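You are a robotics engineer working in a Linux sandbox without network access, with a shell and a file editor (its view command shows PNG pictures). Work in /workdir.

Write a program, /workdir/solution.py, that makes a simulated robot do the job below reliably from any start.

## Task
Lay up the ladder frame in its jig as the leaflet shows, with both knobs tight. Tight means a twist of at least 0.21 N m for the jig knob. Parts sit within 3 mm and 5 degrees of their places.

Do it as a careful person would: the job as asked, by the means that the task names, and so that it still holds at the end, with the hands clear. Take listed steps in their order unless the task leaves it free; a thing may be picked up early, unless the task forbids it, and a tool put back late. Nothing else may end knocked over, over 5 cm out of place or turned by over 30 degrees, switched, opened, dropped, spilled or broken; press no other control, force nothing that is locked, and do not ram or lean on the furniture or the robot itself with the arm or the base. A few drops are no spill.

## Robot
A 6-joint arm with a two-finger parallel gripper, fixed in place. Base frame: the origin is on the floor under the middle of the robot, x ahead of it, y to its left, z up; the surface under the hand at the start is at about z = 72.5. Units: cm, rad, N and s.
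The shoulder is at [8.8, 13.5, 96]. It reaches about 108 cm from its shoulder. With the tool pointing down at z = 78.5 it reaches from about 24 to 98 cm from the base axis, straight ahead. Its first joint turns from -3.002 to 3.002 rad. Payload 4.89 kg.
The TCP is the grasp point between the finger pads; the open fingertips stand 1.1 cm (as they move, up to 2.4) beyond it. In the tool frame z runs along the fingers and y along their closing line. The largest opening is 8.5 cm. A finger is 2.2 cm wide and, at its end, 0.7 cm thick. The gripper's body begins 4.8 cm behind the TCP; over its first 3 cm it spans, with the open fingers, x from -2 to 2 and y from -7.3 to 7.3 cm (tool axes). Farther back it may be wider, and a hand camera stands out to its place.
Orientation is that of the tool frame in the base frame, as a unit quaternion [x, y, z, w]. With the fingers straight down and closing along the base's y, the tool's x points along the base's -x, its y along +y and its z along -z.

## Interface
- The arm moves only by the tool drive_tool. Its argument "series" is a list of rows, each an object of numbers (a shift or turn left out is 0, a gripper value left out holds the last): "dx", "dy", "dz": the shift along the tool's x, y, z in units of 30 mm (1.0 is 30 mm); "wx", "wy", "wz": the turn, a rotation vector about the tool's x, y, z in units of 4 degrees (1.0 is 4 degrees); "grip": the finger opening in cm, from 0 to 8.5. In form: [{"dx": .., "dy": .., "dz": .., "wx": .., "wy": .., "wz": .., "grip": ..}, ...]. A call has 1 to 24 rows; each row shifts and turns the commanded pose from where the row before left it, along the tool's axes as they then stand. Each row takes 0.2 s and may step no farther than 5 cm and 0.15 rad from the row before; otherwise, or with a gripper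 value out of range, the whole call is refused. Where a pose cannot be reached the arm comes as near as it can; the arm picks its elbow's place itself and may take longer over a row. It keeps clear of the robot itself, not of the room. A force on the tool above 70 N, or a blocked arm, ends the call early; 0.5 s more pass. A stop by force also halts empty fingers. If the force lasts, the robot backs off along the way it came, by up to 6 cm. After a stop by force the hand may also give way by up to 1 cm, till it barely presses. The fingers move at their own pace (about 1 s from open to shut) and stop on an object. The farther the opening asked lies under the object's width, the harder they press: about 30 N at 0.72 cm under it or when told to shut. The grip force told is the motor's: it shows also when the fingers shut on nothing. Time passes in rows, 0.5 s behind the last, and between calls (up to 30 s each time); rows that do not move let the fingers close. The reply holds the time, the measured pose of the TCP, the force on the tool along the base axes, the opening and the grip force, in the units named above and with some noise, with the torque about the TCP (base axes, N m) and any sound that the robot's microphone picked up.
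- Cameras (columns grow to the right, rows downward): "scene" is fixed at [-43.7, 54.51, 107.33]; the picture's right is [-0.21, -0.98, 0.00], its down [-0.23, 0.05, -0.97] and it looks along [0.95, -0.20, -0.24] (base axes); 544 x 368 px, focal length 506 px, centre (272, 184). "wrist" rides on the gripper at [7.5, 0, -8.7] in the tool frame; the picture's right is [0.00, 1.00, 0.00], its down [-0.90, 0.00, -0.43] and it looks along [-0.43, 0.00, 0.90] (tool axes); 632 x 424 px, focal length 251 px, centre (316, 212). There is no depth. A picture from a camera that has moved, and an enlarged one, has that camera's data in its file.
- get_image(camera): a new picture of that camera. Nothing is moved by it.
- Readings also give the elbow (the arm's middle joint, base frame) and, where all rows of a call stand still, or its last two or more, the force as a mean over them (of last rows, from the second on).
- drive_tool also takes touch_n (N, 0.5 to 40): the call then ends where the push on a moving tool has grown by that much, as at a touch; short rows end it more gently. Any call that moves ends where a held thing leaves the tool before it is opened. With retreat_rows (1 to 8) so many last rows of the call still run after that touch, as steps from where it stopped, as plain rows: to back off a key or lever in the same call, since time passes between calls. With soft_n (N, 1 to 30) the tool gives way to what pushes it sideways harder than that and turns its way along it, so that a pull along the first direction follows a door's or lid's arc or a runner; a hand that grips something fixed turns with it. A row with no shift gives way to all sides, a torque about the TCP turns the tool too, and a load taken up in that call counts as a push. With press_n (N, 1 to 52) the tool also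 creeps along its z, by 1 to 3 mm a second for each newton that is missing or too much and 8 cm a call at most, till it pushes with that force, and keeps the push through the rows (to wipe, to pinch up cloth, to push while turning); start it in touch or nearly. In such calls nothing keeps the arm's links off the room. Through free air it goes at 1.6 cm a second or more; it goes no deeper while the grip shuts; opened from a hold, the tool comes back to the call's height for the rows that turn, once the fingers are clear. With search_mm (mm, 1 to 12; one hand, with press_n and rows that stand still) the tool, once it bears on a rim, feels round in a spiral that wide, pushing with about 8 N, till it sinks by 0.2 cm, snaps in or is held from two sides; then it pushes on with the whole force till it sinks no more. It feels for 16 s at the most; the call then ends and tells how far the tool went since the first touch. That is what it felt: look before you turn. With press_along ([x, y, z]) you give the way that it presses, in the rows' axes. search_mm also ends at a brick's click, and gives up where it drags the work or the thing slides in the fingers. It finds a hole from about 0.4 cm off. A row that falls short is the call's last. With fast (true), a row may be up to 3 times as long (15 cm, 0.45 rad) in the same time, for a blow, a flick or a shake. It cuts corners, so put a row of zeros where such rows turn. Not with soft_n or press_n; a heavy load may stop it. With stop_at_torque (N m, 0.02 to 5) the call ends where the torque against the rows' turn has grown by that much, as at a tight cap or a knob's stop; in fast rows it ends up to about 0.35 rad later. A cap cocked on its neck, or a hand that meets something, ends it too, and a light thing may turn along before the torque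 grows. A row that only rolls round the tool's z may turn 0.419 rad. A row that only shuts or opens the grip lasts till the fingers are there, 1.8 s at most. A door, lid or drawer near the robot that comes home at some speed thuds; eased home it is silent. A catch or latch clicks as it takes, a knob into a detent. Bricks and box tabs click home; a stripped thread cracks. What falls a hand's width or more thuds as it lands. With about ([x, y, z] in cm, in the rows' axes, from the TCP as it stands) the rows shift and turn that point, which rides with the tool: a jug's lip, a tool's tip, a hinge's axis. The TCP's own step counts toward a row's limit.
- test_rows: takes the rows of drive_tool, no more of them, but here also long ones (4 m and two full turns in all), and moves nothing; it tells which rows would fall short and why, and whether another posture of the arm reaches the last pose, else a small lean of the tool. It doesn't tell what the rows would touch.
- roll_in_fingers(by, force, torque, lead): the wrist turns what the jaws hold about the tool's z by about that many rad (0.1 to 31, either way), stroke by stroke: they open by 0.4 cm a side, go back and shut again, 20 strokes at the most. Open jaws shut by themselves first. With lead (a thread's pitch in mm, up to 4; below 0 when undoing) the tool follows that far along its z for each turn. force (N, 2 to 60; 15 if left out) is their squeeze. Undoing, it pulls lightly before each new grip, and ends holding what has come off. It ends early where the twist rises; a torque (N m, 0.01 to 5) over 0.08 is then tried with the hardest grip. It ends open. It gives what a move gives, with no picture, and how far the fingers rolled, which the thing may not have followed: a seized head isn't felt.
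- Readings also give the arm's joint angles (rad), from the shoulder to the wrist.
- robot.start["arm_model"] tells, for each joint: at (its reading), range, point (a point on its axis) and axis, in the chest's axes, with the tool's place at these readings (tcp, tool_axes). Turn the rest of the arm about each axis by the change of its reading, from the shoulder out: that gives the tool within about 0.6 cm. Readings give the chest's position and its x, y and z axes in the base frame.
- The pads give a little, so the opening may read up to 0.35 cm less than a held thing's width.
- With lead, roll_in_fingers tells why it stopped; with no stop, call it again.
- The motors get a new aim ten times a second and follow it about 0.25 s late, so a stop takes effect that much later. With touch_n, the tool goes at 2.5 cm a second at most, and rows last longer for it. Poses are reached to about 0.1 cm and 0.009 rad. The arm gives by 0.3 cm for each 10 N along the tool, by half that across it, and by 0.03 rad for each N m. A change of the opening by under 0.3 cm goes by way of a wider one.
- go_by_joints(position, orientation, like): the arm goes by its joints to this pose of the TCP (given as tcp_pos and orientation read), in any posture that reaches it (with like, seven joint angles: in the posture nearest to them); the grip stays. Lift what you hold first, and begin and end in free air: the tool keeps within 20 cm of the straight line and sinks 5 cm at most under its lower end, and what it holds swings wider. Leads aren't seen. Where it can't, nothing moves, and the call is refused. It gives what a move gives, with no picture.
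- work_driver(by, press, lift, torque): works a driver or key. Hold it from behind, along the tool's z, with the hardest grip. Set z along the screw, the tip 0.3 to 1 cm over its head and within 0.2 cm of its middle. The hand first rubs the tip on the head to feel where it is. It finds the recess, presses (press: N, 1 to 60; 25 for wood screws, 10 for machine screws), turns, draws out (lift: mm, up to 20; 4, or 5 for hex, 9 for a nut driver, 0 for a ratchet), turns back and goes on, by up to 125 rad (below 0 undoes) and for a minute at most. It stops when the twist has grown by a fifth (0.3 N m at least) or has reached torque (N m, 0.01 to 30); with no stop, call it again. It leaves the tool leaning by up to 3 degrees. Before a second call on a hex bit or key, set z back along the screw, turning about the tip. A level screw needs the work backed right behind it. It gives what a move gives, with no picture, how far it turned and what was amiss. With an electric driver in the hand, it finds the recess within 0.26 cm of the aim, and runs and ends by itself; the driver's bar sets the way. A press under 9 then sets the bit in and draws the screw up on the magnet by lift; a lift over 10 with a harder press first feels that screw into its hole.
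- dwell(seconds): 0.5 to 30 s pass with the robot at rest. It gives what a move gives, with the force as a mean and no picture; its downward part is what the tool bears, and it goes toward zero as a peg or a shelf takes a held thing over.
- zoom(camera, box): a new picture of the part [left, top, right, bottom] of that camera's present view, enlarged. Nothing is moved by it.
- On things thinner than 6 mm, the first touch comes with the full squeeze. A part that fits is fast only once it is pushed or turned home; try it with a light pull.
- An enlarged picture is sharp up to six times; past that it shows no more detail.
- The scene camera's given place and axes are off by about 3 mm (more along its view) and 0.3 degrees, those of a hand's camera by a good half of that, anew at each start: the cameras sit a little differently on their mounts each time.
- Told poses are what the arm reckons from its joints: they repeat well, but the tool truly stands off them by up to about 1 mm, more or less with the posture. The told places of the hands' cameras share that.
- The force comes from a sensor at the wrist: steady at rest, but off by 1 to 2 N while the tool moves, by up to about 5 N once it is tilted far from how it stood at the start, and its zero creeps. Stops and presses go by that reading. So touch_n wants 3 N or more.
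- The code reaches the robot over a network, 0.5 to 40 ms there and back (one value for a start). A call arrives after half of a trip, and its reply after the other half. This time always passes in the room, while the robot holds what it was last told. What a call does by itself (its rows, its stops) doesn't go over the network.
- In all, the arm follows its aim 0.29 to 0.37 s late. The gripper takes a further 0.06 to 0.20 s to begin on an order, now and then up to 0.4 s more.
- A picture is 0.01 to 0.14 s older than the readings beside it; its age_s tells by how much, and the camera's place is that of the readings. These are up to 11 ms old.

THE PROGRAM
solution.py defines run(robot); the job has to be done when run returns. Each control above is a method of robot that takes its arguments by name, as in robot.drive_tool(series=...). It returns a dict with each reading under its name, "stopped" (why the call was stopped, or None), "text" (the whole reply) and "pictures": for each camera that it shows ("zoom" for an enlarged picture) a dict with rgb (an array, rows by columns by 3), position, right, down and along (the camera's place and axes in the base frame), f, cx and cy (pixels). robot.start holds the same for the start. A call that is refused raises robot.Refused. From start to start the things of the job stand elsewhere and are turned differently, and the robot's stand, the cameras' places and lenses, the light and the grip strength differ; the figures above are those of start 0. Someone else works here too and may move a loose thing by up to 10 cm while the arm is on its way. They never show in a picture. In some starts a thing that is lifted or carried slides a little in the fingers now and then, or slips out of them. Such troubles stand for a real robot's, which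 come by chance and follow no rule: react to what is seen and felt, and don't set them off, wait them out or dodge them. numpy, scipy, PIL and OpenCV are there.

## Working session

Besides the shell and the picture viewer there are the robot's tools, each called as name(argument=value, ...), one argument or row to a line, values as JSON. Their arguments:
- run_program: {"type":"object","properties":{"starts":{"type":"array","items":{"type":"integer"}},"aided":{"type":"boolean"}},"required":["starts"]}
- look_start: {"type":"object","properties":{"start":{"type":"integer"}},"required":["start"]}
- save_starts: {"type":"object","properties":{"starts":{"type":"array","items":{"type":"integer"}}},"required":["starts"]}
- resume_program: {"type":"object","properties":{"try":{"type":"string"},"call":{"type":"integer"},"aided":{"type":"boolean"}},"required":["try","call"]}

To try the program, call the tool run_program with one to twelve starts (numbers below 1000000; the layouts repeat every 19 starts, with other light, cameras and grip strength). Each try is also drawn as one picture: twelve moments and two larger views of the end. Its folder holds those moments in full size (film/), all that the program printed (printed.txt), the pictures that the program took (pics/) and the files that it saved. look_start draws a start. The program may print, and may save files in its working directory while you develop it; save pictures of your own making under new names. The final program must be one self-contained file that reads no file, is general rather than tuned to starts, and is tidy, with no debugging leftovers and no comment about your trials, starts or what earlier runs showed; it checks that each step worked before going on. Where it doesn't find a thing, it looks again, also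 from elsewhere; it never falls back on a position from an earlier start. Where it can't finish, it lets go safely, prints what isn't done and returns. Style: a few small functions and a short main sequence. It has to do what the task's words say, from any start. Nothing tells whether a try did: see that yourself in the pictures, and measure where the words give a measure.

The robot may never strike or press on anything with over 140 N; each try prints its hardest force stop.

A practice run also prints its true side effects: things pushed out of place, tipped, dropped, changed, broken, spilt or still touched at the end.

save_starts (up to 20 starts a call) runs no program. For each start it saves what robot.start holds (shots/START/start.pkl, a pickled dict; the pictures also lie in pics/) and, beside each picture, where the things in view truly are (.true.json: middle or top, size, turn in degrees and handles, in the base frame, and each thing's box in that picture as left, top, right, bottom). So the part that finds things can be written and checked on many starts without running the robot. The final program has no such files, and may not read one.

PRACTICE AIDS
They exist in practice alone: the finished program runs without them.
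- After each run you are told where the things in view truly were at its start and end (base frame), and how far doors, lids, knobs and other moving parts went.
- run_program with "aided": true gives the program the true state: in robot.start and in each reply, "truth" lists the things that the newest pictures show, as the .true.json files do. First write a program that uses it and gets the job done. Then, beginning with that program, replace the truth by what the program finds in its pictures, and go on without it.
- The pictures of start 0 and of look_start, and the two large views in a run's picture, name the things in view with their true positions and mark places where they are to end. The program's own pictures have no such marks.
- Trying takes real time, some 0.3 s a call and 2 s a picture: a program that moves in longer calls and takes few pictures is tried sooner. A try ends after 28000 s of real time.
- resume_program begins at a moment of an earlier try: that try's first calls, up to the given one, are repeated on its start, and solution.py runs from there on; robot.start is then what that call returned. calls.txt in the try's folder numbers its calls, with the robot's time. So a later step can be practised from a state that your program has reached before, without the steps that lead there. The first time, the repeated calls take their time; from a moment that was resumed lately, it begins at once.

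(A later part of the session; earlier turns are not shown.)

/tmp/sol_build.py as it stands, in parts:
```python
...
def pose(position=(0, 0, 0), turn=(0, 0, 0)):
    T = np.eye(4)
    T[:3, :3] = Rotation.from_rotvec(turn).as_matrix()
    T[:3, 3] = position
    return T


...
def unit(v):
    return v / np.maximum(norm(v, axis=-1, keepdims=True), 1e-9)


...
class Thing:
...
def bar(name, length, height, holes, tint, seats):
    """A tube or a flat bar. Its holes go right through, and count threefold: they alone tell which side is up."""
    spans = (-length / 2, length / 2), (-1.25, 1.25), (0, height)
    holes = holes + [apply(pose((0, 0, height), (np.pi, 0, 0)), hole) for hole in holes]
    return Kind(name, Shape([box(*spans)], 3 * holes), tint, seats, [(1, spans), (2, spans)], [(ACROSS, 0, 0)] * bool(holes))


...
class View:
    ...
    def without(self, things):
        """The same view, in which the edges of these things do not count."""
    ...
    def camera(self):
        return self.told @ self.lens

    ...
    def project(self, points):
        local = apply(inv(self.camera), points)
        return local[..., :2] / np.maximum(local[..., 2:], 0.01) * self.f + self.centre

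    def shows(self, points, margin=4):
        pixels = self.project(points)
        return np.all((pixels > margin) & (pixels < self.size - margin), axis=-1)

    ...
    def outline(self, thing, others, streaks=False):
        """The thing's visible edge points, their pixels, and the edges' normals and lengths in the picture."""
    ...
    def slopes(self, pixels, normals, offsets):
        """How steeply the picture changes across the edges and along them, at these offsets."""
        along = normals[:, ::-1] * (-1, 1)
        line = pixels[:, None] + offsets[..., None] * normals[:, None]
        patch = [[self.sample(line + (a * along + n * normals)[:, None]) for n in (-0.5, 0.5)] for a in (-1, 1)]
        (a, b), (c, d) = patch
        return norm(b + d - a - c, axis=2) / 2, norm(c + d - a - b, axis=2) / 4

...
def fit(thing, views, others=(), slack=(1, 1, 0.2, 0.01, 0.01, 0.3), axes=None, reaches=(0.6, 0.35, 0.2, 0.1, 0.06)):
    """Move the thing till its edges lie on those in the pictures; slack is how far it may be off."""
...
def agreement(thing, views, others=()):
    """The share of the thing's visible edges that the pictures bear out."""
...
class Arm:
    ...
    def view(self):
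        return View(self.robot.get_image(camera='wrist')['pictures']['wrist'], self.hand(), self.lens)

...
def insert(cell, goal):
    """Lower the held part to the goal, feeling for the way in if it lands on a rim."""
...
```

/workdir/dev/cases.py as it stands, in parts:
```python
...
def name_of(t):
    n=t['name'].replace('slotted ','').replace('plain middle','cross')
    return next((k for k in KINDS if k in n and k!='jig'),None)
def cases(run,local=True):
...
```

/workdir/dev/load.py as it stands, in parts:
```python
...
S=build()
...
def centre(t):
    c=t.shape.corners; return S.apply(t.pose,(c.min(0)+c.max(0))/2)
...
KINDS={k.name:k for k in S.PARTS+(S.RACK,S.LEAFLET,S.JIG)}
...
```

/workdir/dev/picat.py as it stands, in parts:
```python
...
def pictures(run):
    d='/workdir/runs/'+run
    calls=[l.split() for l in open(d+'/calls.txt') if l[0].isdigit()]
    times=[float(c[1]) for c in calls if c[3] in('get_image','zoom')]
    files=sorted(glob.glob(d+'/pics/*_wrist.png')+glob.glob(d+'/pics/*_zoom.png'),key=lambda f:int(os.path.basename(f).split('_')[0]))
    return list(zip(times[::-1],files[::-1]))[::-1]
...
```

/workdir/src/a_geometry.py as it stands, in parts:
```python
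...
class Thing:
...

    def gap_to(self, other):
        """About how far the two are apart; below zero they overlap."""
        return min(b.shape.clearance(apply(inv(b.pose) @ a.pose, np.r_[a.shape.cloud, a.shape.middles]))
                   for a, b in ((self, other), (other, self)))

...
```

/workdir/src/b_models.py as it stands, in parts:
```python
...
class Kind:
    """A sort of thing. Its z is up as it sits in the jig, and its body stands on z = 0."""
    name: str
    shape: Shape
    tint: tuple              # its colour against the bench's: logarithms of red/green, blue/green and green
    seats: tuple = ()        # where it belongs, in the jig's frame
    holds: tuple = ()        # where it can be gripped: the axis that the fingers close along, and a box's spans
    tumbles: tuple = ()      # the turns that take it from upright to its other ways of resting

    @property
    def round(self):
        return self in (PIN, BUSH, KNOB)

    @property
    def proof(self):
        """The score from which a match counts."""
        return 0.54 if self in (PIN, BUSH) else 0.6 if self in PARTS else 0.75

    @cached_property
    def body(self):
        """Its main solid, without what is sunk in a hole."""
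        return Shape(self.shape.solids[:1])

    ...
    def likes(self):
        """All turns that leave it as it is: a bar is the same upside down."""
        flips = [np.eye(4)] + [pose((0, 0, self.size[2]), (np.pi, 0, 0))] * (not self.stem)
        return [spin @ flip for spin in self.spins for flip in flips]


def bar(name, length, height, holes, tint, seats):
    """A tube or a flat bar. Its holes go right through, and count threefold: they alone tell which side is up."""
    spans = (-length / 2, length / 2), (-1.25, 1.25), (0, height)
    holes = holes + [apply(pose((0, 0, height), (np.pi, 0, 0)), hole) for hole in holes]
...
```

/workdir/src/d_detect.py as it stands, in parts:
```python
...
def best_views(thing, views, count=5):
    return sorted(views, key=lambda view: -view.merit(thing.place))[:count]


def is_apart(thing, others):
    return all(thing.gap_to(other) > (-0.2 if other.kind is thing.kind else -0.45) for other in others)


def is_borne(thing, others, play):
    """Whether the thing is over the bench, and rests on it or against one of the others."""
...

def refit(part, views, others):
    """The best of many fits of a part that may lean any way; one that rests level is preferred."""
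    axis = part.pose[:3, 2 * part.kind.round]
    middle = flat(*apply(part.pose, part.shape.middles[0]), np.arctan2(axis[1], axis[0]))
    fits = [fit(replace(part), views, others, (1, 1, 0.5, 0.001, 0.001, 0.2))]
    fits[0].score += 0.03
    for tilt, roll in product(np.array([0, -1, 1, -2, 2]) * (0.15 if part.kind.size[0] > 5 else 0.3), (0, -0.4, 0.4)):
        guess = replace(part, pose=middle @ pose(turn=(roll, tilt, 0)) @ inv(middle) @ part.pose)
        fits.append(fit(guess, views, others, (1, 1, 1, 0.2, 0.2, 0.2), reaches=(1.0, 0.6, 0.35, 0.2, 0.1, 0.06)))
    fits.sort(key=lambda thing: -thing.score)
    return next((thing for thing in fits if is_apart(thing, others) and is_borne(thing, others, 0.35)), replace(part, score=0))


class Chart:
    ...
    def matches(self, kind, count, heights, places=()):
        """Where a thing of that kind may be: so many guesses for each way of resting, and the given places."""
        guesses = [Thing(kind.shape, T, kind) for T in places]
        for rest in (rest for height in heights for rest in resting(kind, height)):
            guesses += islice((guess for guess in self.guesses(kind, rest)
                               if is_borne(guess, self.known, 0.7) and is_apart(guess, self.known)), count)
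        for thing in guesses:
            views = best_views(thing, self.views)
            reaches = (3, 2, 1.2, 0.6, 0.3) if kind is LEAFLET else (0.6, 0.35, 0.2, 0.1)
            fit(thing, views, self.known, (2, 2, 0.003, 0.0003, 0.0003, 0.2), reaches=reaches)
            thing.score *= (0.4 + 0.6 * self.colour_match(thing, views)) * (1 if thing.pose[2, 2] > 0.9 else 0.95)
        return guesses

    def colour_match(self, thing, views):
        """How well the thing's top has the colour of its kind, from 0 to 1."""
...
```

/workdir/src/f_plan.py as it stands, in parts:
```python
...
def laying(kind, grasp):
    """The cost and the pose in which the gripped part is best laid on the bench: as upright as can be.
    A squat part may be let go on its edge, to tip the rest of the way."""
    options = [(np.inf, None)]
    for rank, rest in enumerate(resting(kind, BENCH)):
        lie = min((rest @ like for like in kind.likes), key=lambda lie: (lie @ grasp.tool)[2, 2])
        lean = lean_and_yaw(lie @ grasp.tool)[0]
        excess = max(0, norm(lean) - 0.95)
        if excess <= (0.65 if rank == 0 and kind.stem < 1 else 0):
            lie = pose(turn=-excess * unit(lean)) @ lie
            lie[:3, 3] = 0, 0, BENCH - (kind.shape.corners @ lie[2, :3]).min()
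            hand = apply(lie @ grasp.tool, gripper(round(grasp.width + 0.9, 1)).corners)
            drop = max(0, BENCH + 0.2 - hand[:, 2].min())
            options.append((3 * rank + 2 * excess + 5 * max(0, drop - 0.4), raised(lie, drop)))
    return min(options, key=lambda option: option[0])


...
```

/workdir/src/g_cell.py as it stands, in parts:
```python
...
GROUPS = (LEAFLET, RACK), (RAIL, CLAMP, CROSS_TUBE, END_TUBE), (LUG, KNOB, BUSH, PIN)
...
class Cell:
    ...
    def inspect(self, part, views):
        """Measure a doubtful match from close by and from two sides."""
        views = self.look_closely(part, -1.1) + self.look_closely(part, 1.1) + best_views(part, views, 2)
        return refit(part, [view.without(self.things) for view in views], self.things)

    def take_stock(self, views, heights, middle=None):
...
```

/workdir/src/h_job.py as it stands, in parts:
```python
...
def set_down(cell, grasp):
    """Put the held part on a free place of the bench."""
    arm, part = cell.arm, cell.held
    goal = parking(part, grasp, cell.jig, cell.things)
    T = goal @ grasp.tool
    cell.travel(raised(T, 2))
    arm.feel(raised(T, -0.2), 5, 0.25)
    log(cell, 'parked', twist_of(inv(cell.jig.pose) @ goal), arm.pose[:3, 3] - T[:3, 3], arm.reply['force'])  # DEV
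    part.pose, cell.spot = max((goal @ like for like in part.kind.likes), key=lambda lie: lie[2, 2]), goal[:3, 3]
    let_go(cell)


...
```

```bash
cd /workdir; for d in runs/01[1-7]_start* runs/02[01]_start*; do f=$d/log.txt; [ -f $f ] || f=$d/printed.txt; awk -v d=$d '/ seen /{k=$3" "$4; n++} / grip /{t=$1} /TROUBLE.*(slipped|not seen in the fingers)/{print d, k, "grab#", n, "after", $1-t, "s at", $1}' $f; done; echo; ls -d runs/01[1-7]_start* runs/02[01]_start* | wc -l; cat dev/picat.py; cat /tmp/t27.py
```

```text
runs/017_start5 rail 0.91 grab# 6 after 3 s at 276
runs/020_start11 pin 0.81 grab# 2 after 6 s at 114
runs/021_start16 rail 0.88 grab# 6 after 4 s at 251

25
"""picat.py RUN T0 T1: the pictures taken between these times"""
import sys,glob,os
def pictures(run):
    d='/workdir/runs/'+run
    calls=[l.split() for l in open(d+'/calls.txt') if l[0].isdigit()]
    times=[float(c[1]) for c in calls if c[3] in('get_image','zoom')]
    files=sorted(glob.glob(d+'/pics/*_wrist.png')+glob.glob(d+'/pics/*_zoom.png'),key=lambda f:int(os.path.basename(f).split('_')[0]))
    return list(zip(times[::-1],files[::-1]))[::-1]
if __name__=='__main__':
    print(' '.join(f for t,f in pictures(sys.argv[1]) if float(sys.argv[2])<=t<=float(sys.argv[3]) and (len(sys.argv)<5 or sys.argv[4] in f)))
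import sys; sys.path.insert(0,'/workdir/dev')
from cases import *
run,t0,t1=sys.argv[1],float(sys.argv[2]),float(sys.argv[3])
f=[x for x in sorted(glob.glob('/workdir/runs/%s/search_*.pkl'%run)) if float(x[-10:-4])<=t0][-1]
(lens,rows),*_=pickle.load(open(f,'rb')); things=[S.Thing(KINDS[k].shape,np.array(T),KINDS[k],1.0) for k,T,_ in rows]
print([ (x.kind.name,S.twist_of(np.linalg.inv(things[0].pose)@x.pose).round(2)) for x in things if x.kind is S.LEAFLET])
ims=[S and draw(view(p,np.array(lens)),things,things,1) for t,p in pictures(run) if t0<=t<=t1][:int(sys.argv[4])]
while len(ims)%2: ims.append(ims[0]*0)
ims=[cv2.resize(np.ascontiguousarray(i),(632,424)) for i in ims]
cv2.imwrite('/tmp/m.png',np.vstack([np.hstack(ims[i:i+2]) for i in range(0,len(ims),2)]))
```

```bash
cd /workdir; for d in runs/0[01][0-9]_start* runs/02[01]_start*; do f=$d/log.txt; [ -f $f ] || f=$d/printed.txt; grep -H -i -E "slipped|left the tool" $f $d/printed.txt 2>/dev/null | cut -c1-150 | head -3; done | sort -u | head -40; python dev/picat.py 021_start16 250 285 | tr ' ' '\n'; cat dev/cases.py; cat /tmp/t26.py
```

```text
runs/015_start10/printed.txt: 155 TROUBLE 0.0 [79.31 -0.69 81.61]  | stopped in row 6: the held thing left the tool; the commanded pose is now the mea
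runs/015_start10/printed.txt: 238 TROUBLE 0.0 [36.72 55.29 79.42] -0.0001, 1.0]] | stopped in row 1: the held thing left the tool; the commanded pose 
runs/015_start10/printed.txt:Trying again: the arm stopped: stopped in row 6: the held thing left the tool; the commanded pose is now the measured one
runs/015_start4/printed.txt:  70 TROUBLE 0.0 [84.08 36.36 81.41]  0.0001, 1.0]] | stopped in row 1: the held thing left the tool; the commanded pose i
runs/015_start4/printed.txt:Trying again: the arm stopped: stopped in row 1: the held thing left the tool; the commanded pose is now the measured one.
runs/015_start6/printed.txt:  74 TROUBLE 0.0 [34.65 41.84 89.59]  0.0005, 1.0]] | stopped in row 18: the held thing left the tool; the commanded pose 
runs/015_start6/printed.txt:Trying again: the arm stopped: stopped in row 18: the held thing left the tool; the commanded pose is now the measured one
runs/017_start5/log.txt: 276 TROUBLE the part slipped out of the fingers 0.0 [45.42 51.38 85.45]  | stopped in row 7: the held thing left the tool; th
runs/017_start5/printed.txt:Trying again: the part slipped out of the fingers.
runs/020_start11/log.txt: 114 TROUBLE the part slipped out of the fingers 0.0 [53.39 54.74 83.87]  | stopped in row 20: the held thing left the tool; 
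runs/020_start11/printed.txt:Trying again: the part slipped out of the fingers.
runs/021_start16/log.txt: 251 TROUBLE the part slipped out of the fingers 0.0 [61.81 42.55 86.87]  | stopped in row 9: the held thing left the tool; t
runs/021_start16/printed.txt:Trying again: the part slipped out of the fingers.
/workdir/runs/021_start16/pics/191_wrist.png
/workdir/runs/021_start16/pics/193_wrist.png
/workdir/runs/021_start16/pics/195_wrist.png
/workdir/runs/021_start16/pics/198_wrist.png
/workdir/runs/021_start16/pics/199_zoom.png
/workdir/runs/021_start16/pics/201_wrist.png
/workdir/runs/021_start16/pics/202_zoom.png
/workdir/runs/021_start16/pics/205_wrist.png
/workdir/runs/021_start16/pics/206_zoom.png
"""the searches of a run, for offline work"""
import sys,pickle; sys.path.insert(0,'/workdir/dev')
from load import *
from picat import pictures
def name_of(t):
    n=t['name'].replace('slotted ','').replace('plain middle','cross')
    return next((k for k in KINDS if k in n and k!='jig'),None)
def cases(run,local=True):
    pics=[(t,f) for t,f in pictures(run)]
    for f in sorted(glob.glob('/workdir/runs/%s/search_*.pkl'%run)):
        (lens,rows),spot,n,truths=pickle.load(open(f,'rb')); t=float(f[-10:-4]); lens=np.array(lens)
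        if local and n>3: continue
        files=[p for tt,p in pics if tt<=t+.06 and 'wrist' in p][-min(n,3 if n<=3 else 13):]
        cell=S.Cell.__new__(S.Cell); cell.things=[S.Thing(KINDS[k].shape,np.array(T),KINDS[k],1.0) for k,T,_ in rows]
        cell.seated=[x for x,r in zip(cell.things,rows) if r[2]]; cell.jig=cell.things[0]; cell.held=None; cell.spot=spot
        cell.arm=types.SimpleNamespace(lens=lens,reply={'time_s':t})
        tr={}
        for T in truths[-len(files):]:
            for x in (T['things'] if isinstance(T,dict) else T or []): tr[tuple(x['centre'])]=x
        new=[x for x in tr.values() if name_of(x) and x['centre'][2]>70 and not any(y.kind.name==name_of(x) and np.linalg.norm(centre(y)-x['centre'])<1 for y in cell.things)]
        yield types.SimpleNamespace(run=run,t=t,cell=cell,files=files,lens=lens,new=new,later=[(tt,p) for tt,p in pics if tt>t+.06])
def crop(v,p,r=6,size=240):
    c=v.project(np.array(p,float)); h=int(r*v.f/np.linalg.norm(v.camera[:3,3]-p))
    return cv2.resize(cv2.getRectSubPix(v.rgb[:,:,::-1].copy(),(2*h,2*h),tuple(map(float,np.clip(c,0,v.size-1)))),(size,size),interpolation=cv2.INTER_CUBIC)
def opening(run):
    """the views of a run's first survey, and the things as then found"""
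    f=sorted(glob.glob('/workdir/runs/%s/state_*.pkl'%run))[0]; lens,rows=pickle.load(open(f,'rb')); lens=np.array(lens)
    things=[S.Thing(KINDS[k].shape,np.array(T),KINDS[k],1.0) for k,T,_ in rows]
    files=[p for t,p in pictures(run) if 'wrist' in p][1:17]
    return [view(p,lens) for p in files],things
"""local searches offline: rank of the true match"""
import sys,time; sys.path.insert(0,'/workdir/dev')
from cases import *
os.chdir('/tmp')
for run in sys.argv[1:]:
    seen=0
    for c in cases(run):
        if not c.new:
            seen+=1
            if seen>3: continue
        V=[view(f,c.lens) for f in c.files]; t=time.time(); cell=c.cell
        for group in S.GROUPS:
            m=cell.matches(V,group,S.LEDGES,cell.spot); out=[]; kept=[]
            for x in m:
                if len(kept)<5 and S.is_apart(x,cell.things+[y for y in kept if y.kind is x.kind]):
                    kept.append(x); d=min([np.linalg.norm(centre(x)-n['centre']) for n in c.new if name_of(n)==x.kind.name]+[99])
                    out.append('%.2f%s'%(x.score,'*(%.1f)'%d if d<3 else '%s'%S.apply(np.linalg.inv(cell.jig.pose),x.place).round().astype(int)))
            if m: print(run[4:],c.t,[(name_of(n),n['tilt']) for n in c.new],' '.join(out),'%.0fs'%(time.time()-t),flush=True)
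```

```bash
cd /workdir; cat dev/mont.py; python dev/mont.py runs/021_start16/pics/{193_wrist,198_wrist,199_zoom,201_wrist,202_zoom,206_zoom}.png 2>&1 | tail -1; ls -la /tmp/m.png
```

```text
import sys,cv2,numpy as np
out,cols=sys.argv[1],int(sys.argv[2])
ims=[cv2.imread(f) for f in sys.argv[3:]]
h,w=ims[0].shape[:2]
ims=[cv2.resize(i,(w,h)) for i in ims]
for i,f in zip(ims,sys.argv[3:]): cv2.putText(i,f.split('/')[-1][:-4],(4,14),0,0.5,(0,255,255),1)
while len(ims)%cols: ims.append(np.zeros_like(ims[0]))
cv2.imwrite(out,np.vstack([np.hstack(ims[i:i+cols]) for i in range(0,len(ims),cols)]))
ValueError: invalid literal for int() with base 10: 'runs/021_start16/pics/198_wrist.png'
-rw-r--r-- 1 agent agent 1569078 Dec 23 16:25 /tmp/m.png
```

```bash
cd /workdir; python dev/mont.py /tmp/m.png 2 runs/021_start16/pics/{193_wrist,198_wrist,199_zoom,201_wrist,202_zoom,206_zoom}.png
```

```text
(no output)
```

View /tmp/m.png

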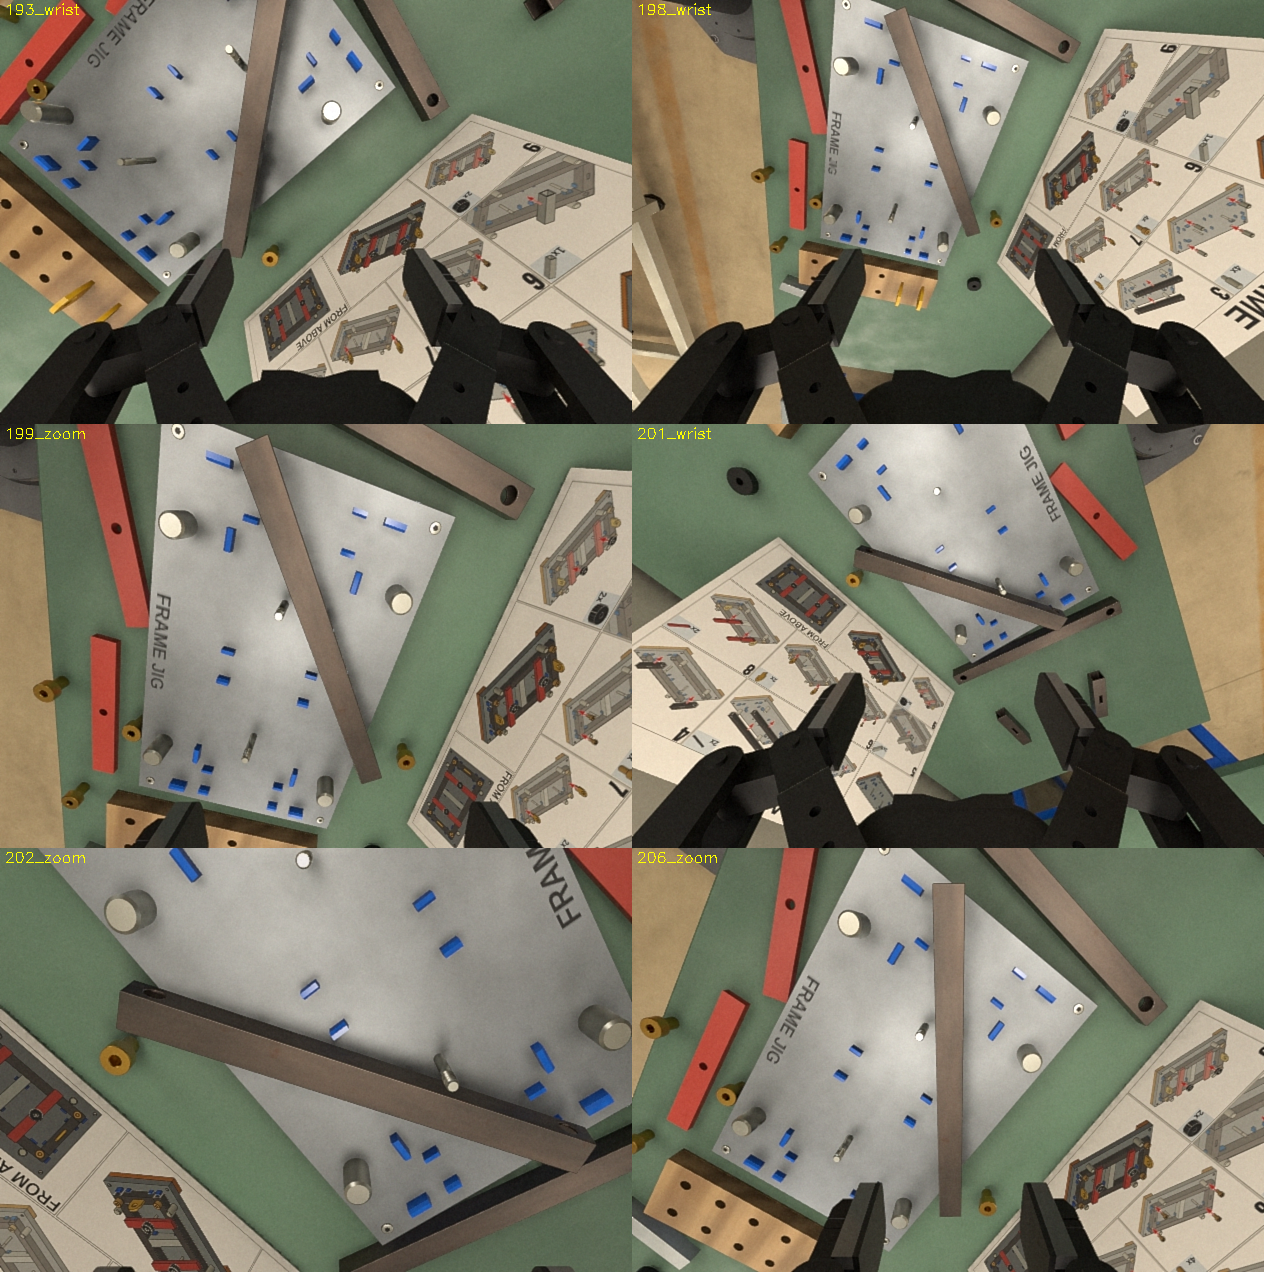

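```bash
cd /workdir; python - <<'E'
import re
def sub(f,a,b):
    s=open(f).read(); assert s.count(a)==1,(f,a,s.count(a)); open(f,'w').write(s.replace(a,b))
sub('src/f_plan.py','''            lie = pose(turn=-excess * unit(lean)) @ lie
''','''            lie = pose(turn=-excess * unit(lean * (1, kind.round, 0))) @ lie
''')
sub('src/d_detect.py','''    fits.sort(key=lambda thing: -thing.score)
    return next((thing for thing in fits if is_apart(thing, others) and is_borne(thing, others, 0.35)), replace(part, score=0))
''','''    return likeliest(fits, others)


def refit_bar(bar, views, others):
    """A bar's long edges tell neither how far along it lies nor which side is up: try the choices."""
    middle = pose(bar.shape.middles[0])
    guesses = (replace(bar, pose=bar.pose @ middle @ pose((shift, 0, 0), roll) @ inv(middle))
               for shift, roll in product(np.arange(-4, 5) / 2, [(0, 0, 0), *bar.kind.tumbles]))
    return likeliest([fit(guess, views, others, (0.5, 0.5, 0.3, 0.03, 0.03, 0.03)) for guess in guesses], others)
''')
sub('src/d_detect.py','''def refit(part, views, others):''','''def likeliest(fits, others):
    """The best of the fits that can be true; if none can, one without a score."""
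    fits = sorted(fits, key=lambda thing: -thing.score)
    return next((thing for thing in fits if is_apart(thing, others) and is_borne(thing, others, 0.35)),
                replace(fits[0], score=0))


def refit(part, views, others):''')
sub('src/g_cell.py','''        return refit(part, [view.without(self.things) for view in views], self.things)
''','''        views = [view.without(self.things) for view in views]
        part = refit(part, views, self.things)
        return part if part.kind.stem else refit_bar(part, views, self.things)
''')
E
cat > /tmp/t41.py <<'E'
"""bar inspections offline"""
import sys,time; sys.path.insert(0,'/workdir/dev')
from cases import *
os.chdir('/tmp')
for run in sys.argv[1:]:
    log=open('/workdir/runs/%s/log.txt'%run).read().split('\n')
    for c in cases(run):
        new=[n for n in c.new if name_of(n) in('rail','end tube','cross tube','clamp')]
        nxt=[l for i,l in enumerate(log[:-1]) if ' match ' in l and abs(float(l.split()[0])-c.t)<1 and 'close' in log[i+1]]
        if not new or not nxt: continue
        V=[view(f,c.lens) for f in c.files]; cell=c.cell
        m=cell.matches(V,S.GROUPS[1],S.LEDGES,cell.spot)[0]
        W=[view(p,c.lens) for t,p in c.later[:4]]+S.best_views(m,V,2); W=[v.without(cell.things) for v in W]
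        t=time.time(); a=S.refit(m,W,cell.things); t1=time.time(); b=S.refit_bar(a,W,cell.things)
        print(run,c.t,name_of(new[0]),'tilt',new[0]['tilt'])
        for x in m,a,b: print('   %.2f'%x.score,centre(x)-new[0]['centre'],'tilt %.0f'%np.degrees(np.arccos(min(1,x.pose[2,2]))))
        print('   %.1f %.1f s'%(t1-t,time.time()-t1),flush=True)
E
export OMP_NUM_THREADS=1 OPENBLAS_NUM_THREADS=1; python /tmp/t41.py 021_start16 021_start14 021_start15 > /tmp/o1 2>&1 & python /tmp/t41.py 018_start1 018_start11 018_start2 019_start11 019_start14 019_start2 > /tmp/o2 2>&1; wait; cat /tmp/o1 /tmp/o2
```

```text
021_start16 258.5 rail tilt 86
   0.75 [-0.421  0.144 -0.6  ] tilt 90
   0.86 [ 0.    -0.093  0.013] tilt 87
   0.86 [ 0.057 -0.114  0.03 ] tilt 87
   2.2 2.2 s
021_start16 342.8 rail tilt 90
   0.76 [ 0.697 -0.785 -0.799] tilt 90
   0.84 [ 0.516 -0.595 -0.041] tilt 90
   0.85 [ 0.049 -0.107 -0.094] tilt 90
   2.3 2.4 s
021_start14 305.7 rail tilt 116
   0.46 [-13.14   19.255  -5.   ] tilt 0
   0.21 [-13.128  19.268  -5.105] tilt 0
   0.15 [-12.21   20.196  -5.049] tilt 1
   1.7 1.6 s
021_start15 231.9 rail tilt 96
   0.74 [ 0.019 -0.057 -0.   ] tilt 90
   0.80 [0.005 0.044 0.017] tilt 95
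   0.80 [-0.02   0.075  0.038] tilt 95
   2.4 2.4 s
018_start1 2259.3 rail tilt 6
   0.74 [ 0.188 -0.193 -0.1  ] tilt 0
   0.86 [-0.059 -0.058 -0.051] tilt 7
   0.86 [-0.059 -0.057 -0.05 ] tilt 7
   2.2 2.1 s
018_start1 2484.1 rail tilt 10
   0.45 [-0.37  -0.184  0.1  ] tilt 0
   0.87 [-0.129 -0.047 -0.052] tilt 10
   0.87 [-0.11  -0.054 -0.004] tilt 99
   2.2 2.3 s
018_start11 1114.8 rail tilt 90
   0.38 [-42.098  26.141   3.574] tilt 0
   0.00 [-42.13   26.183   3.583] tilt 0
   0.00 [-42.135  26.179   3.587] tilt 90
   1.9 2.4 s
018_start11 1198.2 rail tilt 90
   0.39 [-42.133  26.16    3.575] tilt 0
   0.00 [-42.114  26.141   3.536] tilt 0
   0.00 [-42.144  26.178   3.625] tilt 90
   1.5 1.5 s
018_start11 1282.3 rail tilt 90
   0.39 [-42.123  26.154   3.575] tilt 0
   0.00 [-42.148  26.086   3.148] tilt 4
   0.00 [-42.275  26.284   2.509] tilt 95
   1.8 1.5 s
018_start11 1352.7 rail tilt 90
   0.40 [-42.114  26.165   3.574] tilt 0
   0.00 [-42.193  26.102   3.022] tilt 3
   0.00 [-42.121  26.13    2.565] tilt 96
   1.9 1.5 s
018_start11 1488.9 rail tilt 90
   0.39 [-42.107  26.151   3.575] tilt 0
   0.00 [-42.214  26.175   2.806] tilt 4
   0.00 [-42.691  26.734   2.379] tilt 94
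   1.9 1.6 s
018_start11 1582.2 rail tilt 90
   0.48 [-66.92    6.483   1.2  ] tilt 90
   0.00 [-67.8     6.607  -0.955] tilt 68
   0.00 [-66.651   5.275  -1.016] tilt 62
   1.4 1.4 s
018_start11 1664.2 rail tilt 90
   0.40 [-42.108  26.168   3.575] tilt 0
   0.00 [-42.118  26.173   3.559] tilt 0
   0.00 [-42.091  26.128   3.598] tilt 90
   1.8 2.3 s
018_start11 1734.3 rail tilt 90
   0.40 [-42.132  26.17    3.575] tilt 0
   0.00 [-42.134  26.165   3.572] tilt 0
   0.00 [-42.149  26.176   3.617] tilt 90
   1.7 2.0 s
018_start11 1878.2 rail tilt 90
   0.50 [-50.214   6.936   4.9  ] tilt 90
   0.38 [-50.332   7.335   5.018] tilt 90
   0.33 [-51.807   8.859   5.11 ] tilt 91
   1.8 1.8 s
018_start2 1264.0 rail tilt 160
   0.26 [ 2.021 -0.525  1.3  ] tilt 0
   0.55 [ 2.201 -0.462  0.382] tilt 20
   0.75 [-0.053  0.071 -0.083] tilt 20
   2.4 2.3 s
018_start2 1392.2 rail tilt 90
   0.75 [-0.15   0.024  0.3  ] tilt 90
   0.91 [-0.021  0.064 -0.167] tilt 90
   0.91 [-0.02   0.064 -0.166] tilt 90
   2.5 2.5 s
```

```bash
cd /workdir; python /tmp/t26.py 021_start14 | head -3; python dev/picat.py 021_start14 296 308; grep -n -E "get_image" runs/021_start14/calls.txt | awk '$2>296 && $2<308'; ls runs/021_start14/search*| head -4
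```

```text
start14 230.9 [('rail', 0)] 0.88*(0.1) 0.42[-27   2  -1] 0.37[13 15  1] 0.37[-27   1  -4] 0.36[-2  6  5] 8s
start14 305.7 [('rail', 116)] 0.46[-30   1  -4] 0.35*(0.2) 0.32*(2.4) 0.25[-15 -14   0] 0.25[-16 -14  -1] 7s
start14 397.5 [('rail', 90)] 0.85*(0.1) 0.43*(2.5) 0.34[ -9 -11   3] 0.26[-39  -1   1] 0.24[-19   3  -1] 7s
/workdir/runs/021_start14/pics/211_wrist.png /workdir/runs/021_start14/pics/214_wrist.png /workdir/runs/021_start14/pics/216_wrist.png
184:184 301.8 s get_image
186:186 303.8 s get_image
188:188 305.8 s get_image
runs/021_start14/search_0230.9.pkl
runs/021_start14/search_0305.7.pkl
runs/021_start14/search_0397.5.pkl
runs/021_start14/search_0453.0.pklTraceback (most recent call last):
  File "/tmp/t26.py", line 18, in <module>
    if m: print(run[4:],c.t,[(name_of(n),n['tilt']) for n in c.new],' '.join(out),'%.0fs'%(time.time()-t),flush=True)
          ~~~~~^^^^^^^^^^^^^^^^^^^^^^^^^^^^^^^^^^^^^^^^^^^^^^^^^^^^^^^^^^^^^^^^^^^^^^^^^^^^^^^^^^^^^^^^^^^^^^^^^^^^^^
BrokenPipeError: [Errno 32] Broken pipe
Exception ignored on flushing sys.stdout:
BrokenPipeError: [Errno 32] Broken pipe
```

```bash
cd /workdir; cat runs/021_start14/pics/211_wrist.json; ls runs/021_start14/pics | sed -n '/^20[89]/,/^22/p' | tr '\n' ' '; sed -n 176,190p runs/021_start14/calls.txt | cut -c1-150
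```

```text
{"position": [51.47, 20.52, 105.32], "right": [0.2346, 0.9721, 0.0055], "down": [0.9427, -0.2289, 0.2426], "along": [0.2371, -0.0518, -0.9702], "f": 251.2, "cx": 316.0, "cy": 212.0, "age_s": 0.047}176 284.1 s drive_tool
177 286.8 s drive_tool
178 289.9 s drive_tool
179 291.3 s drive_tool
180 292.6 s drive_tool
181 297.9 s drive_tool
182 299.4 s drive_tool
183 301.8 s drive_tool
184 301.8 s get_image
185 303.8 s drive_tool
186 303.8 s get_image
187 305.7 s drive_tool
188 305.8 s get_image
189 317.5 s drive_tool
190 317.5 s get_image
```

```bash
cd /workdir; sed -i 's/t+\.06/t+.16/g' dev/cases.py; python - <<'E'
def sub(f,a,b):
    s=open(f).read(); assert s.count(a)==1,(f,a,s.count(a)); open(f,'w').write(s.replace(a,b))
sub('src/d_detect.py','''    fits = sorted(fits, key=lambda thing: -thing.score)
''','''    fits = sorted(fits, key=lambda thing: -thing.rank)
''')
sub('src/d_detect.py','''            thing.score *= (0.4 + 0.6 * self.colour_match(thing, views)) * (1 if thing.pose[2, 2] > 0.9 else 0.95)
''','''            thing.score = thing.rank * (0.4 + 0.6 * self.colour_match(thing, views))
''')
sub('src/a_geometry.py','''    def gap_to(self, other):''','''    @property
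    def rank(self):
        """Its score, less a little if it has tumbled: then it shows less that could belie it."""
        return self.score * (1 if self.pose[2, 2] > 0.7 else 0.95)

    def gap_to(self, other):''')
sub('src/d_detect.py','''    guesses = (replace(bar, pose=bar.pose @ middle @ pose((shift, 0, 0), roll) @ inv(middle))
               for shift, roll in product(np.arange(-4, 5) / 2, [(0, 0, 0), *bar.kind.tumbles]))
''','''    guesses = (replace(bar, pose=bar.kind.righted(bar.pose @ middle @ pose((shift, 0, 0), roll) @ inv(middle)))
               for shift, roll in product(np.arange(-4, 5) / 2, [(0, 0, 0), *bar.kind.tumbles]))
''')
sub('src/b_models.py','''        return [spin @ flip for spin in self.spins for flip in flips]
''','''        return [spin @ flip for spin in self.spins for flip in flips]

    def righted(self, T):
        """Of the poses that are as good as T, the most upright."""
        return max((T @ like for like in self.likes), key=lambda lie: round(lie[2, 2], 3))
''')
sub('src/h_job.py','''    part.pose, cell.spot = max((goal @ like for like in part.kind.likes), key=lambda lie: lie[2, 2]), goal[:3, 3]
''','''    part.pose, cell.spot = part.kind.righted(goal), goal[:3, 3]
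''')
E
export OMP_NUM_THREADS=1 OPENBLAS_NUM_THREADS=1; python /tmp/t41.py 021_start16 021_start14 021_start15 > /tmp/o1 2>&1 & python /tmp/t41.py 018_start1 018_start2  > /tmp/o2 2>&1; wait; cat /tmp/o1 /tmp/o2
```

```text
021_start16 258.5 rail tilt 86
   0.75 [-0.421  0.144 -0.6  ] tilt 90
   0.86 [ 0.    -0.093  0.013] tilt 87
   0.86 [ 0.057 -0.114  0.03 ] tilt 87
   2.2 2.2 s
021_start16 342.8 rail tilt 90
   0.76 [ 0.697 -0.785 -0.799] tilt 90
   0.84 [ 0.516 -0.595 -0.041] tilt 90
   0.85 [ 0.049 -0.107 -0.094] tilt 90
   2.2 2.2 s
021_start14 305.7 rail tilt 116
   0.55 [-0.32  0.19 -0.1 ] tilt 90
   0.86 [-0.01  -0.015 -0.184] tilt 67
   0.86 [-0.009 -0.015 -0.184] tilt 67
   2.4 2.5 s
021_start15 231.9 rail tilt 96
   0.74 [ 0.019 -0.057 -0.   ] tilt 90
   0.80 [0.005 0.044 0.017] tilt 95
   0.80 [-0.018  0.073  0.039] tilt 85
   2.5 2.4 s
018_start1 2259.3 rail tilt 6
   0.74 [ 0.188 -0.193 -0.1  ] tilt 0
   0.86 [-0.059 -0.058 -0.051] tilt 7
   0.86 [-0.059 -0.057 -0.05 ] tilt 7
   2.2 2.1 s
018_start1 2484.1 rail tilt 10
   0.73 [-0.333 -0.211  0.1  ] tilt 0
   0.87 [-0.122 -0.046 -0.04 ] tilt 10
   0.87 [-0.122 -0.047 -0.04 ] tilt 9
   2.3 2.2 s
018_start2 1264.0 rail tilt 160
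   0.43 [ 1.867 -0.641  1.3  ] tilt 90
   0.86 [-0.028  0.066 -0.073] tilt 106
   0.89 [-0.076  0.075 -0.072] tilt 20
   2.0 2.1 s
018_start2 1392.2 rail tilt 90
   0.75 [-0.15   0.024  0.3  ] tilt 90
   0.91 [-0.021  0.064 -0.167] tilt 90
   0.91 [-0.02   0.064 -0.166] tilt 90
   2.4 2.4 s
```

```bash
cd /workdir; cat > dev/scores.py <<'E'
import glob,re,numpy as np,os,collections,sys
D=collections.defaultdict(list)
for f in sorted(x for a in sys.argv[1:] for x in glob.glob('/workdir/runs/%s*/log.txt'%a)):
    for l in open(f):
        m=re.match(r'\s*\d+ (seen|PLACED) ([a-z ]+) ([\d.]+)',l)
        if m: kind=m[2]; D[kind,m[1]].append(float(m[3]))
        m=re.match(r'\s*\d+ in hand ([\d.]+) ([\d.]+)',l)
        if m: D[kind,'hand'].append(float(m[2]))
for k,v in sorted(D.items()): print(*k,len(v),'median %.2f'%np.median(v),'lowest',*sorted(x for x in v if x>0.4)[:7])
E
python dev/scores.py 016 017 018 019 020 021
```

```text
bush PLACED 40 median 0.83 lowest 0.73 0.74 0.74 0.75 0.76 0.77 0.78
bush hand 64 median 0.72 lowest 0.65 0.65 0.66 0.66 0.67 0.67 0.67
bush seen 32 median 0.79 lowest 0.72 0.72 0.73 0.73 0.73 0.74 0.74
clamp PLACED 16 median 0.91 lowest 0.89 0.89 0.9 0.9 0.9 0.9 0.9
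clamp hand 32 median 0.90 lowest 0.83 0.83 0.84 0.85 0.87 0.87 0.88
clamp seen 18 median 0.95 lowest 0.94 0.94 0.94 0.94 0.94 0.94 0.94
cross tube PLACED 13 median 0.94 lowest 0.93 0.93 0.93 0.93 0.93 0.93 0.94
cross tube hand 16 median 0.91 lowest 0.89 0.9 0.9 0.9 0.9 0.9 0.91
cross tube seen 8 median 0.94 lowest 0.93 0.93 0.93 0.94 0.94 0.94 0.95
end tube PLACED 18 median 0.89 lowest 0.86 0.88 0.88 0.88 0.88 0.88 0.88
end tube hand 37 median 0.89 lowest 0.75 0.78 0.81 0.84 0.85 0.85 0.85
end tube seen 30 median 0.89 lowest 0.84 0.85 0.85 0.87 0.87 0.87 0.88
knob PLACED 16 median 0.84 lowest 0.83 0.83 0.83 0.83 0.84 0.84 0.84
knob hand 32 median 0.75 lowest 0.71 0.71 0.72 0.72 0.72 0.72 0.73
knob seen 22 median 0.87 lowest 0.83 0.83 0.83 0.84 0.84 0.85 0.85
lug PLACED 16 median 0.81 lowest 0.75 0.75 0.75 0.76 0.77 0.77 0.77
lug hand 32 median 0.79 lowest 0.73 0.74 0.74 0.76 0.76 0.77 0.77
lug seen 16 median 0.76 lowest 0.73 0.74 0.75 0.75 0.75 0.75 0.76
pin PLACED 79 median 0.74 lowest 0.55 0.57 0.57 0.57 0.6 0.61 0.61
pin hand 169 median 0.71 lowest 0.56 0.6 0.6 0.6 0.61 0.61 0.61
pin seen 166 median 0.69 lowest 0.42 0.43 0.43 0.43 0.44 0.44 0.45
rail PLACED 40 median 0.92 lowest 0.68 0.71 0.72 0.89 0.89 0.89 0.89
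rail hand 52 median 0.92 lowest 0.87 0.9 0.9 0.9 0.9 0.9 0.9
rail seen 96 median 0.90 lowest 0.43 0.66 0.84 0.85 0.86 0.86 0.87
```

```bash
cd /workdir; grep -E "(seen|PLACED) pin 0\.(4|5|60|61|62)" runs/{016,017,020,021}*/log.txt | cut -c1-140 | awk '{print}' | head -50; grep -c -E "seen pin 0\.4" runs/01[89]*/log.txt
```

```text
runs/016_start1/log.txt: 728 seen pin 0.61 [ 0.04  0.15 -0.06 -0.    0.    0.  ] grasp 1.26 2.0 [46.11  7.89 -0.74  0.98  2.38 -0.3 ]
runs/016_start1/log.txt:1045 seen pin 0.45 [ 0.   -0.03  0.22  0.06 -0.    0.  ] grasp 1.72 2.0 [ -3.71 -11.21   2.93  -0.09   2.54   0.03]
runs/016_start12/log.txt: 702 seen pin 0.59 [ 0.   -0.24 -0.01  0.02 -0.   -0.  ] grasp 3.69 5.4 [20.84 -3.51 -1.28  0.17 -3.14  0.  ]
runs/016_start2/log.txt: 862 seen pin 0.44 [ 0.1  -0.15 -0.01 -0.04 -0.02 -0.08] grasp 0.44 2.0 [-24.57  30.16   1.92  -2.9    0.02   0.08]
runs/016_start2/log.txt:1055 seen pin 0.42 [-0.    0.18  0.12  0.08  0.   -0.  ] grasp 2.76 5.4 [ 9.25 29.16 -0.94 -2.07  2.09  0.27]
runs/016_start2/log.txt:1297 seen pin 0.43 [-0.    0.27  0.21  0.09  0.   -0.  ] grasp 2.94 5.4 [ 9.15 29.62 -1.04 -2.07  2.09  0.27]
runs/017_start1/log.txt: 230 PLACED pin 0.55 0.19 [-0.04 -0.03  0.02  0.    0.   -0.  ]
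runs/017_start2/log.txt: 157 PLACED pin 0.61 0.17 [-0.03 -0.01  0.04 -0.   -0.    0.  ]
runs/017_start5/log.txt: 174 PLACED pin 0.57 0.16 [-0.01  0.05 -0.01  0.    0.01  0.  ]
runs/017_start5/log.txt: 178 seen pin 0.54 [ 0.    0.04  0.   -0.   -0.   -0.01] grasp 0.05 2.0 [ 4.8  14.8   2.43  1.9  -2.5   0.  ]
runs/017_start5/log.txt: 204 seen pin 0.56 [-0.   -0.01  0.    0.   -0.    0.  ] grasp 0.05 2.0 [ 34.39 -10.7    2.47   1.17  -2.91   0.  ]
runs/017_start5/log.txt: 228 PLACED pin 0.61 0.16 [-0.04  0.    0.03  0.   -0.   -0.  ]
runs/020_start7/log.txt: 132 PLACED pin 0.62 0.14 [ 0.04 -0.    0.02 -0.   -0.    0.  ]
runs/020_start7/log.txt: 186 PLACED pin 0.62 0.12 [-0.    0.03 -0.02  0.    0.    0.  ]
runs/020_start8/log.txt: 154 PLACED pin 0.62 0.16 [ 0.01  0.01  0.05  0.    0.   -0.  ]
runs/020_start8/log.txt: 282 seen pin 0.61 [-0.   -0.2   0.02 -0.08  0.   -0.  ] grasp 1.36 2.0 [-39.62 -14.92  -0.68  -0.94   2.39   0.29]
runs/021_start14/log.txt: 202 PLACED pin 0.61 0.1 [ 0.03 -0.01 -0.01  0.    0.   -0.  ]
runs/021_start15/log.txt: 143 PLACED pin 0.57 0.24 [ 0.05 -0.06 -0.01  0.   -0.   -0.  ]
runs/021_start16/log.txt: 132 PLACED pin 0.62 0.28 [ 0.07  0.02 -0.03  0.   -0.    0.  ]
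runs/021_start16/log.txt: 196 PLACED pin 0.57 0.15 [ 0.01  0.03 -0.03 -0.   -0.   -0.  ]
runs/018_start1/log.txt:5
runs/018_start11/log.txt:0
runs/018_start2/log.txt:1
runs/019_start11/log.txt:1
runs/019_start14/log.txt:0
runs/019_start2/log.txt:0
```

```bash
cd /workdir; cat > /tmp/t42.py <<'E'
import sys,time; sys.path.insert(0,'/workdir/dev')
from cases import *
def state_at(run,t,after=False):
    fs=sorted(glob.glob('/workdir/runs/%s/state_*.pkl'%run))
    f=[x for x in fs if float(x[-10:-4])<=t+1][-1]
    lens,rows=pickle.load(open(f,'rb')); return np.array(lens),[S.Thing(KINDS[k].shape,np.array(T),KINDS[k],1.0) for k,T,_ in rows]
def marks(view,thing,others):
    points, pixels, normals, lengths = view.outline(thing, others, True)
    scale = view.f / np.linalg.norm(points - view.camera[:3, 3], axis=1)
    across, along = view.slopes(pixels, normals, np.maximum(0.05 * scale, 0.7)[:, None] * np.linspace(-1, 1, 5))
    return pixels,(across ** 2 / (across ** 2 + 6 * along ** 2 + 0.2 ** 2)).max(axis=1)
if __name__=='__main__':
  ims=[]
  for run,t in [('017_start5',178),('017_start5',204),('017_start1',230),('021_start15',143),('021_start16',196),('017_start5',174)]:
    lens,things=state_at(run,t)
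    P=[p for tt,p in pictures(run) if abs(tt-t)<1.0][-2:]
    V=[view(p,lens,4.5) for p in P]
    z=V[-1]; pins=[x for x in things if x.kind is S.PIN and z.shows(x.place)]
    pin=min(pins,key=lambda x:np.linalg.norm(z.project(x.place+1.8*S.UP)-z.size/2))
    others=[x for x in things if x is not pin]
    S.fit(pin,V,others,(0.6, 0.6, 0.01, 0.001, 0.001, 0.15)); print(run,t,pin.score,[S.agreement(pin,[v],others) for v in V])
    a=z.rgb[:,:,::-1].copy(); b=a.copy()
    for u,m in zip(*marks(z,pin,others)): cv2.circle(b,tuple(int(round(k)) for k in u),2,(0,int(255*m),int(255*(1-m))),-1)
    c=int(z.project(pin.place+1.8*S.UP)[0]); c=np.clip(c,158,474)
    ims.append(np.hstack([a[:,c-158:c+158],b[:,c-158:c+158]]))
  cv2.imwrite('/tmp/m.png',np.vstack([np.hstack(ims[i:i+2]) for i in range(0,6,2)]))
E
python /tmp/t42.py
```

```text
017_start5 178 0.6162481719744408 [0.5525244676391574, 0.6160012223771241]
017_start5 204 0.6519719993167097 [0.5594618489085034, 0.6754594778686095]
017_start1 230 0.6061022276601828 [0.5243158599614884, 0.6213218394057132]
021_start15 143 0.5727897166615894 [0.49212218844886835, 0.5903883009689441]
021_start16 196 0.6324063307416409 [0.5592822036092603, 0.6360194838380875]
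017_start5 174 0.6463416535138355 [0.6222545456360804, 0.5993916740302481]
```

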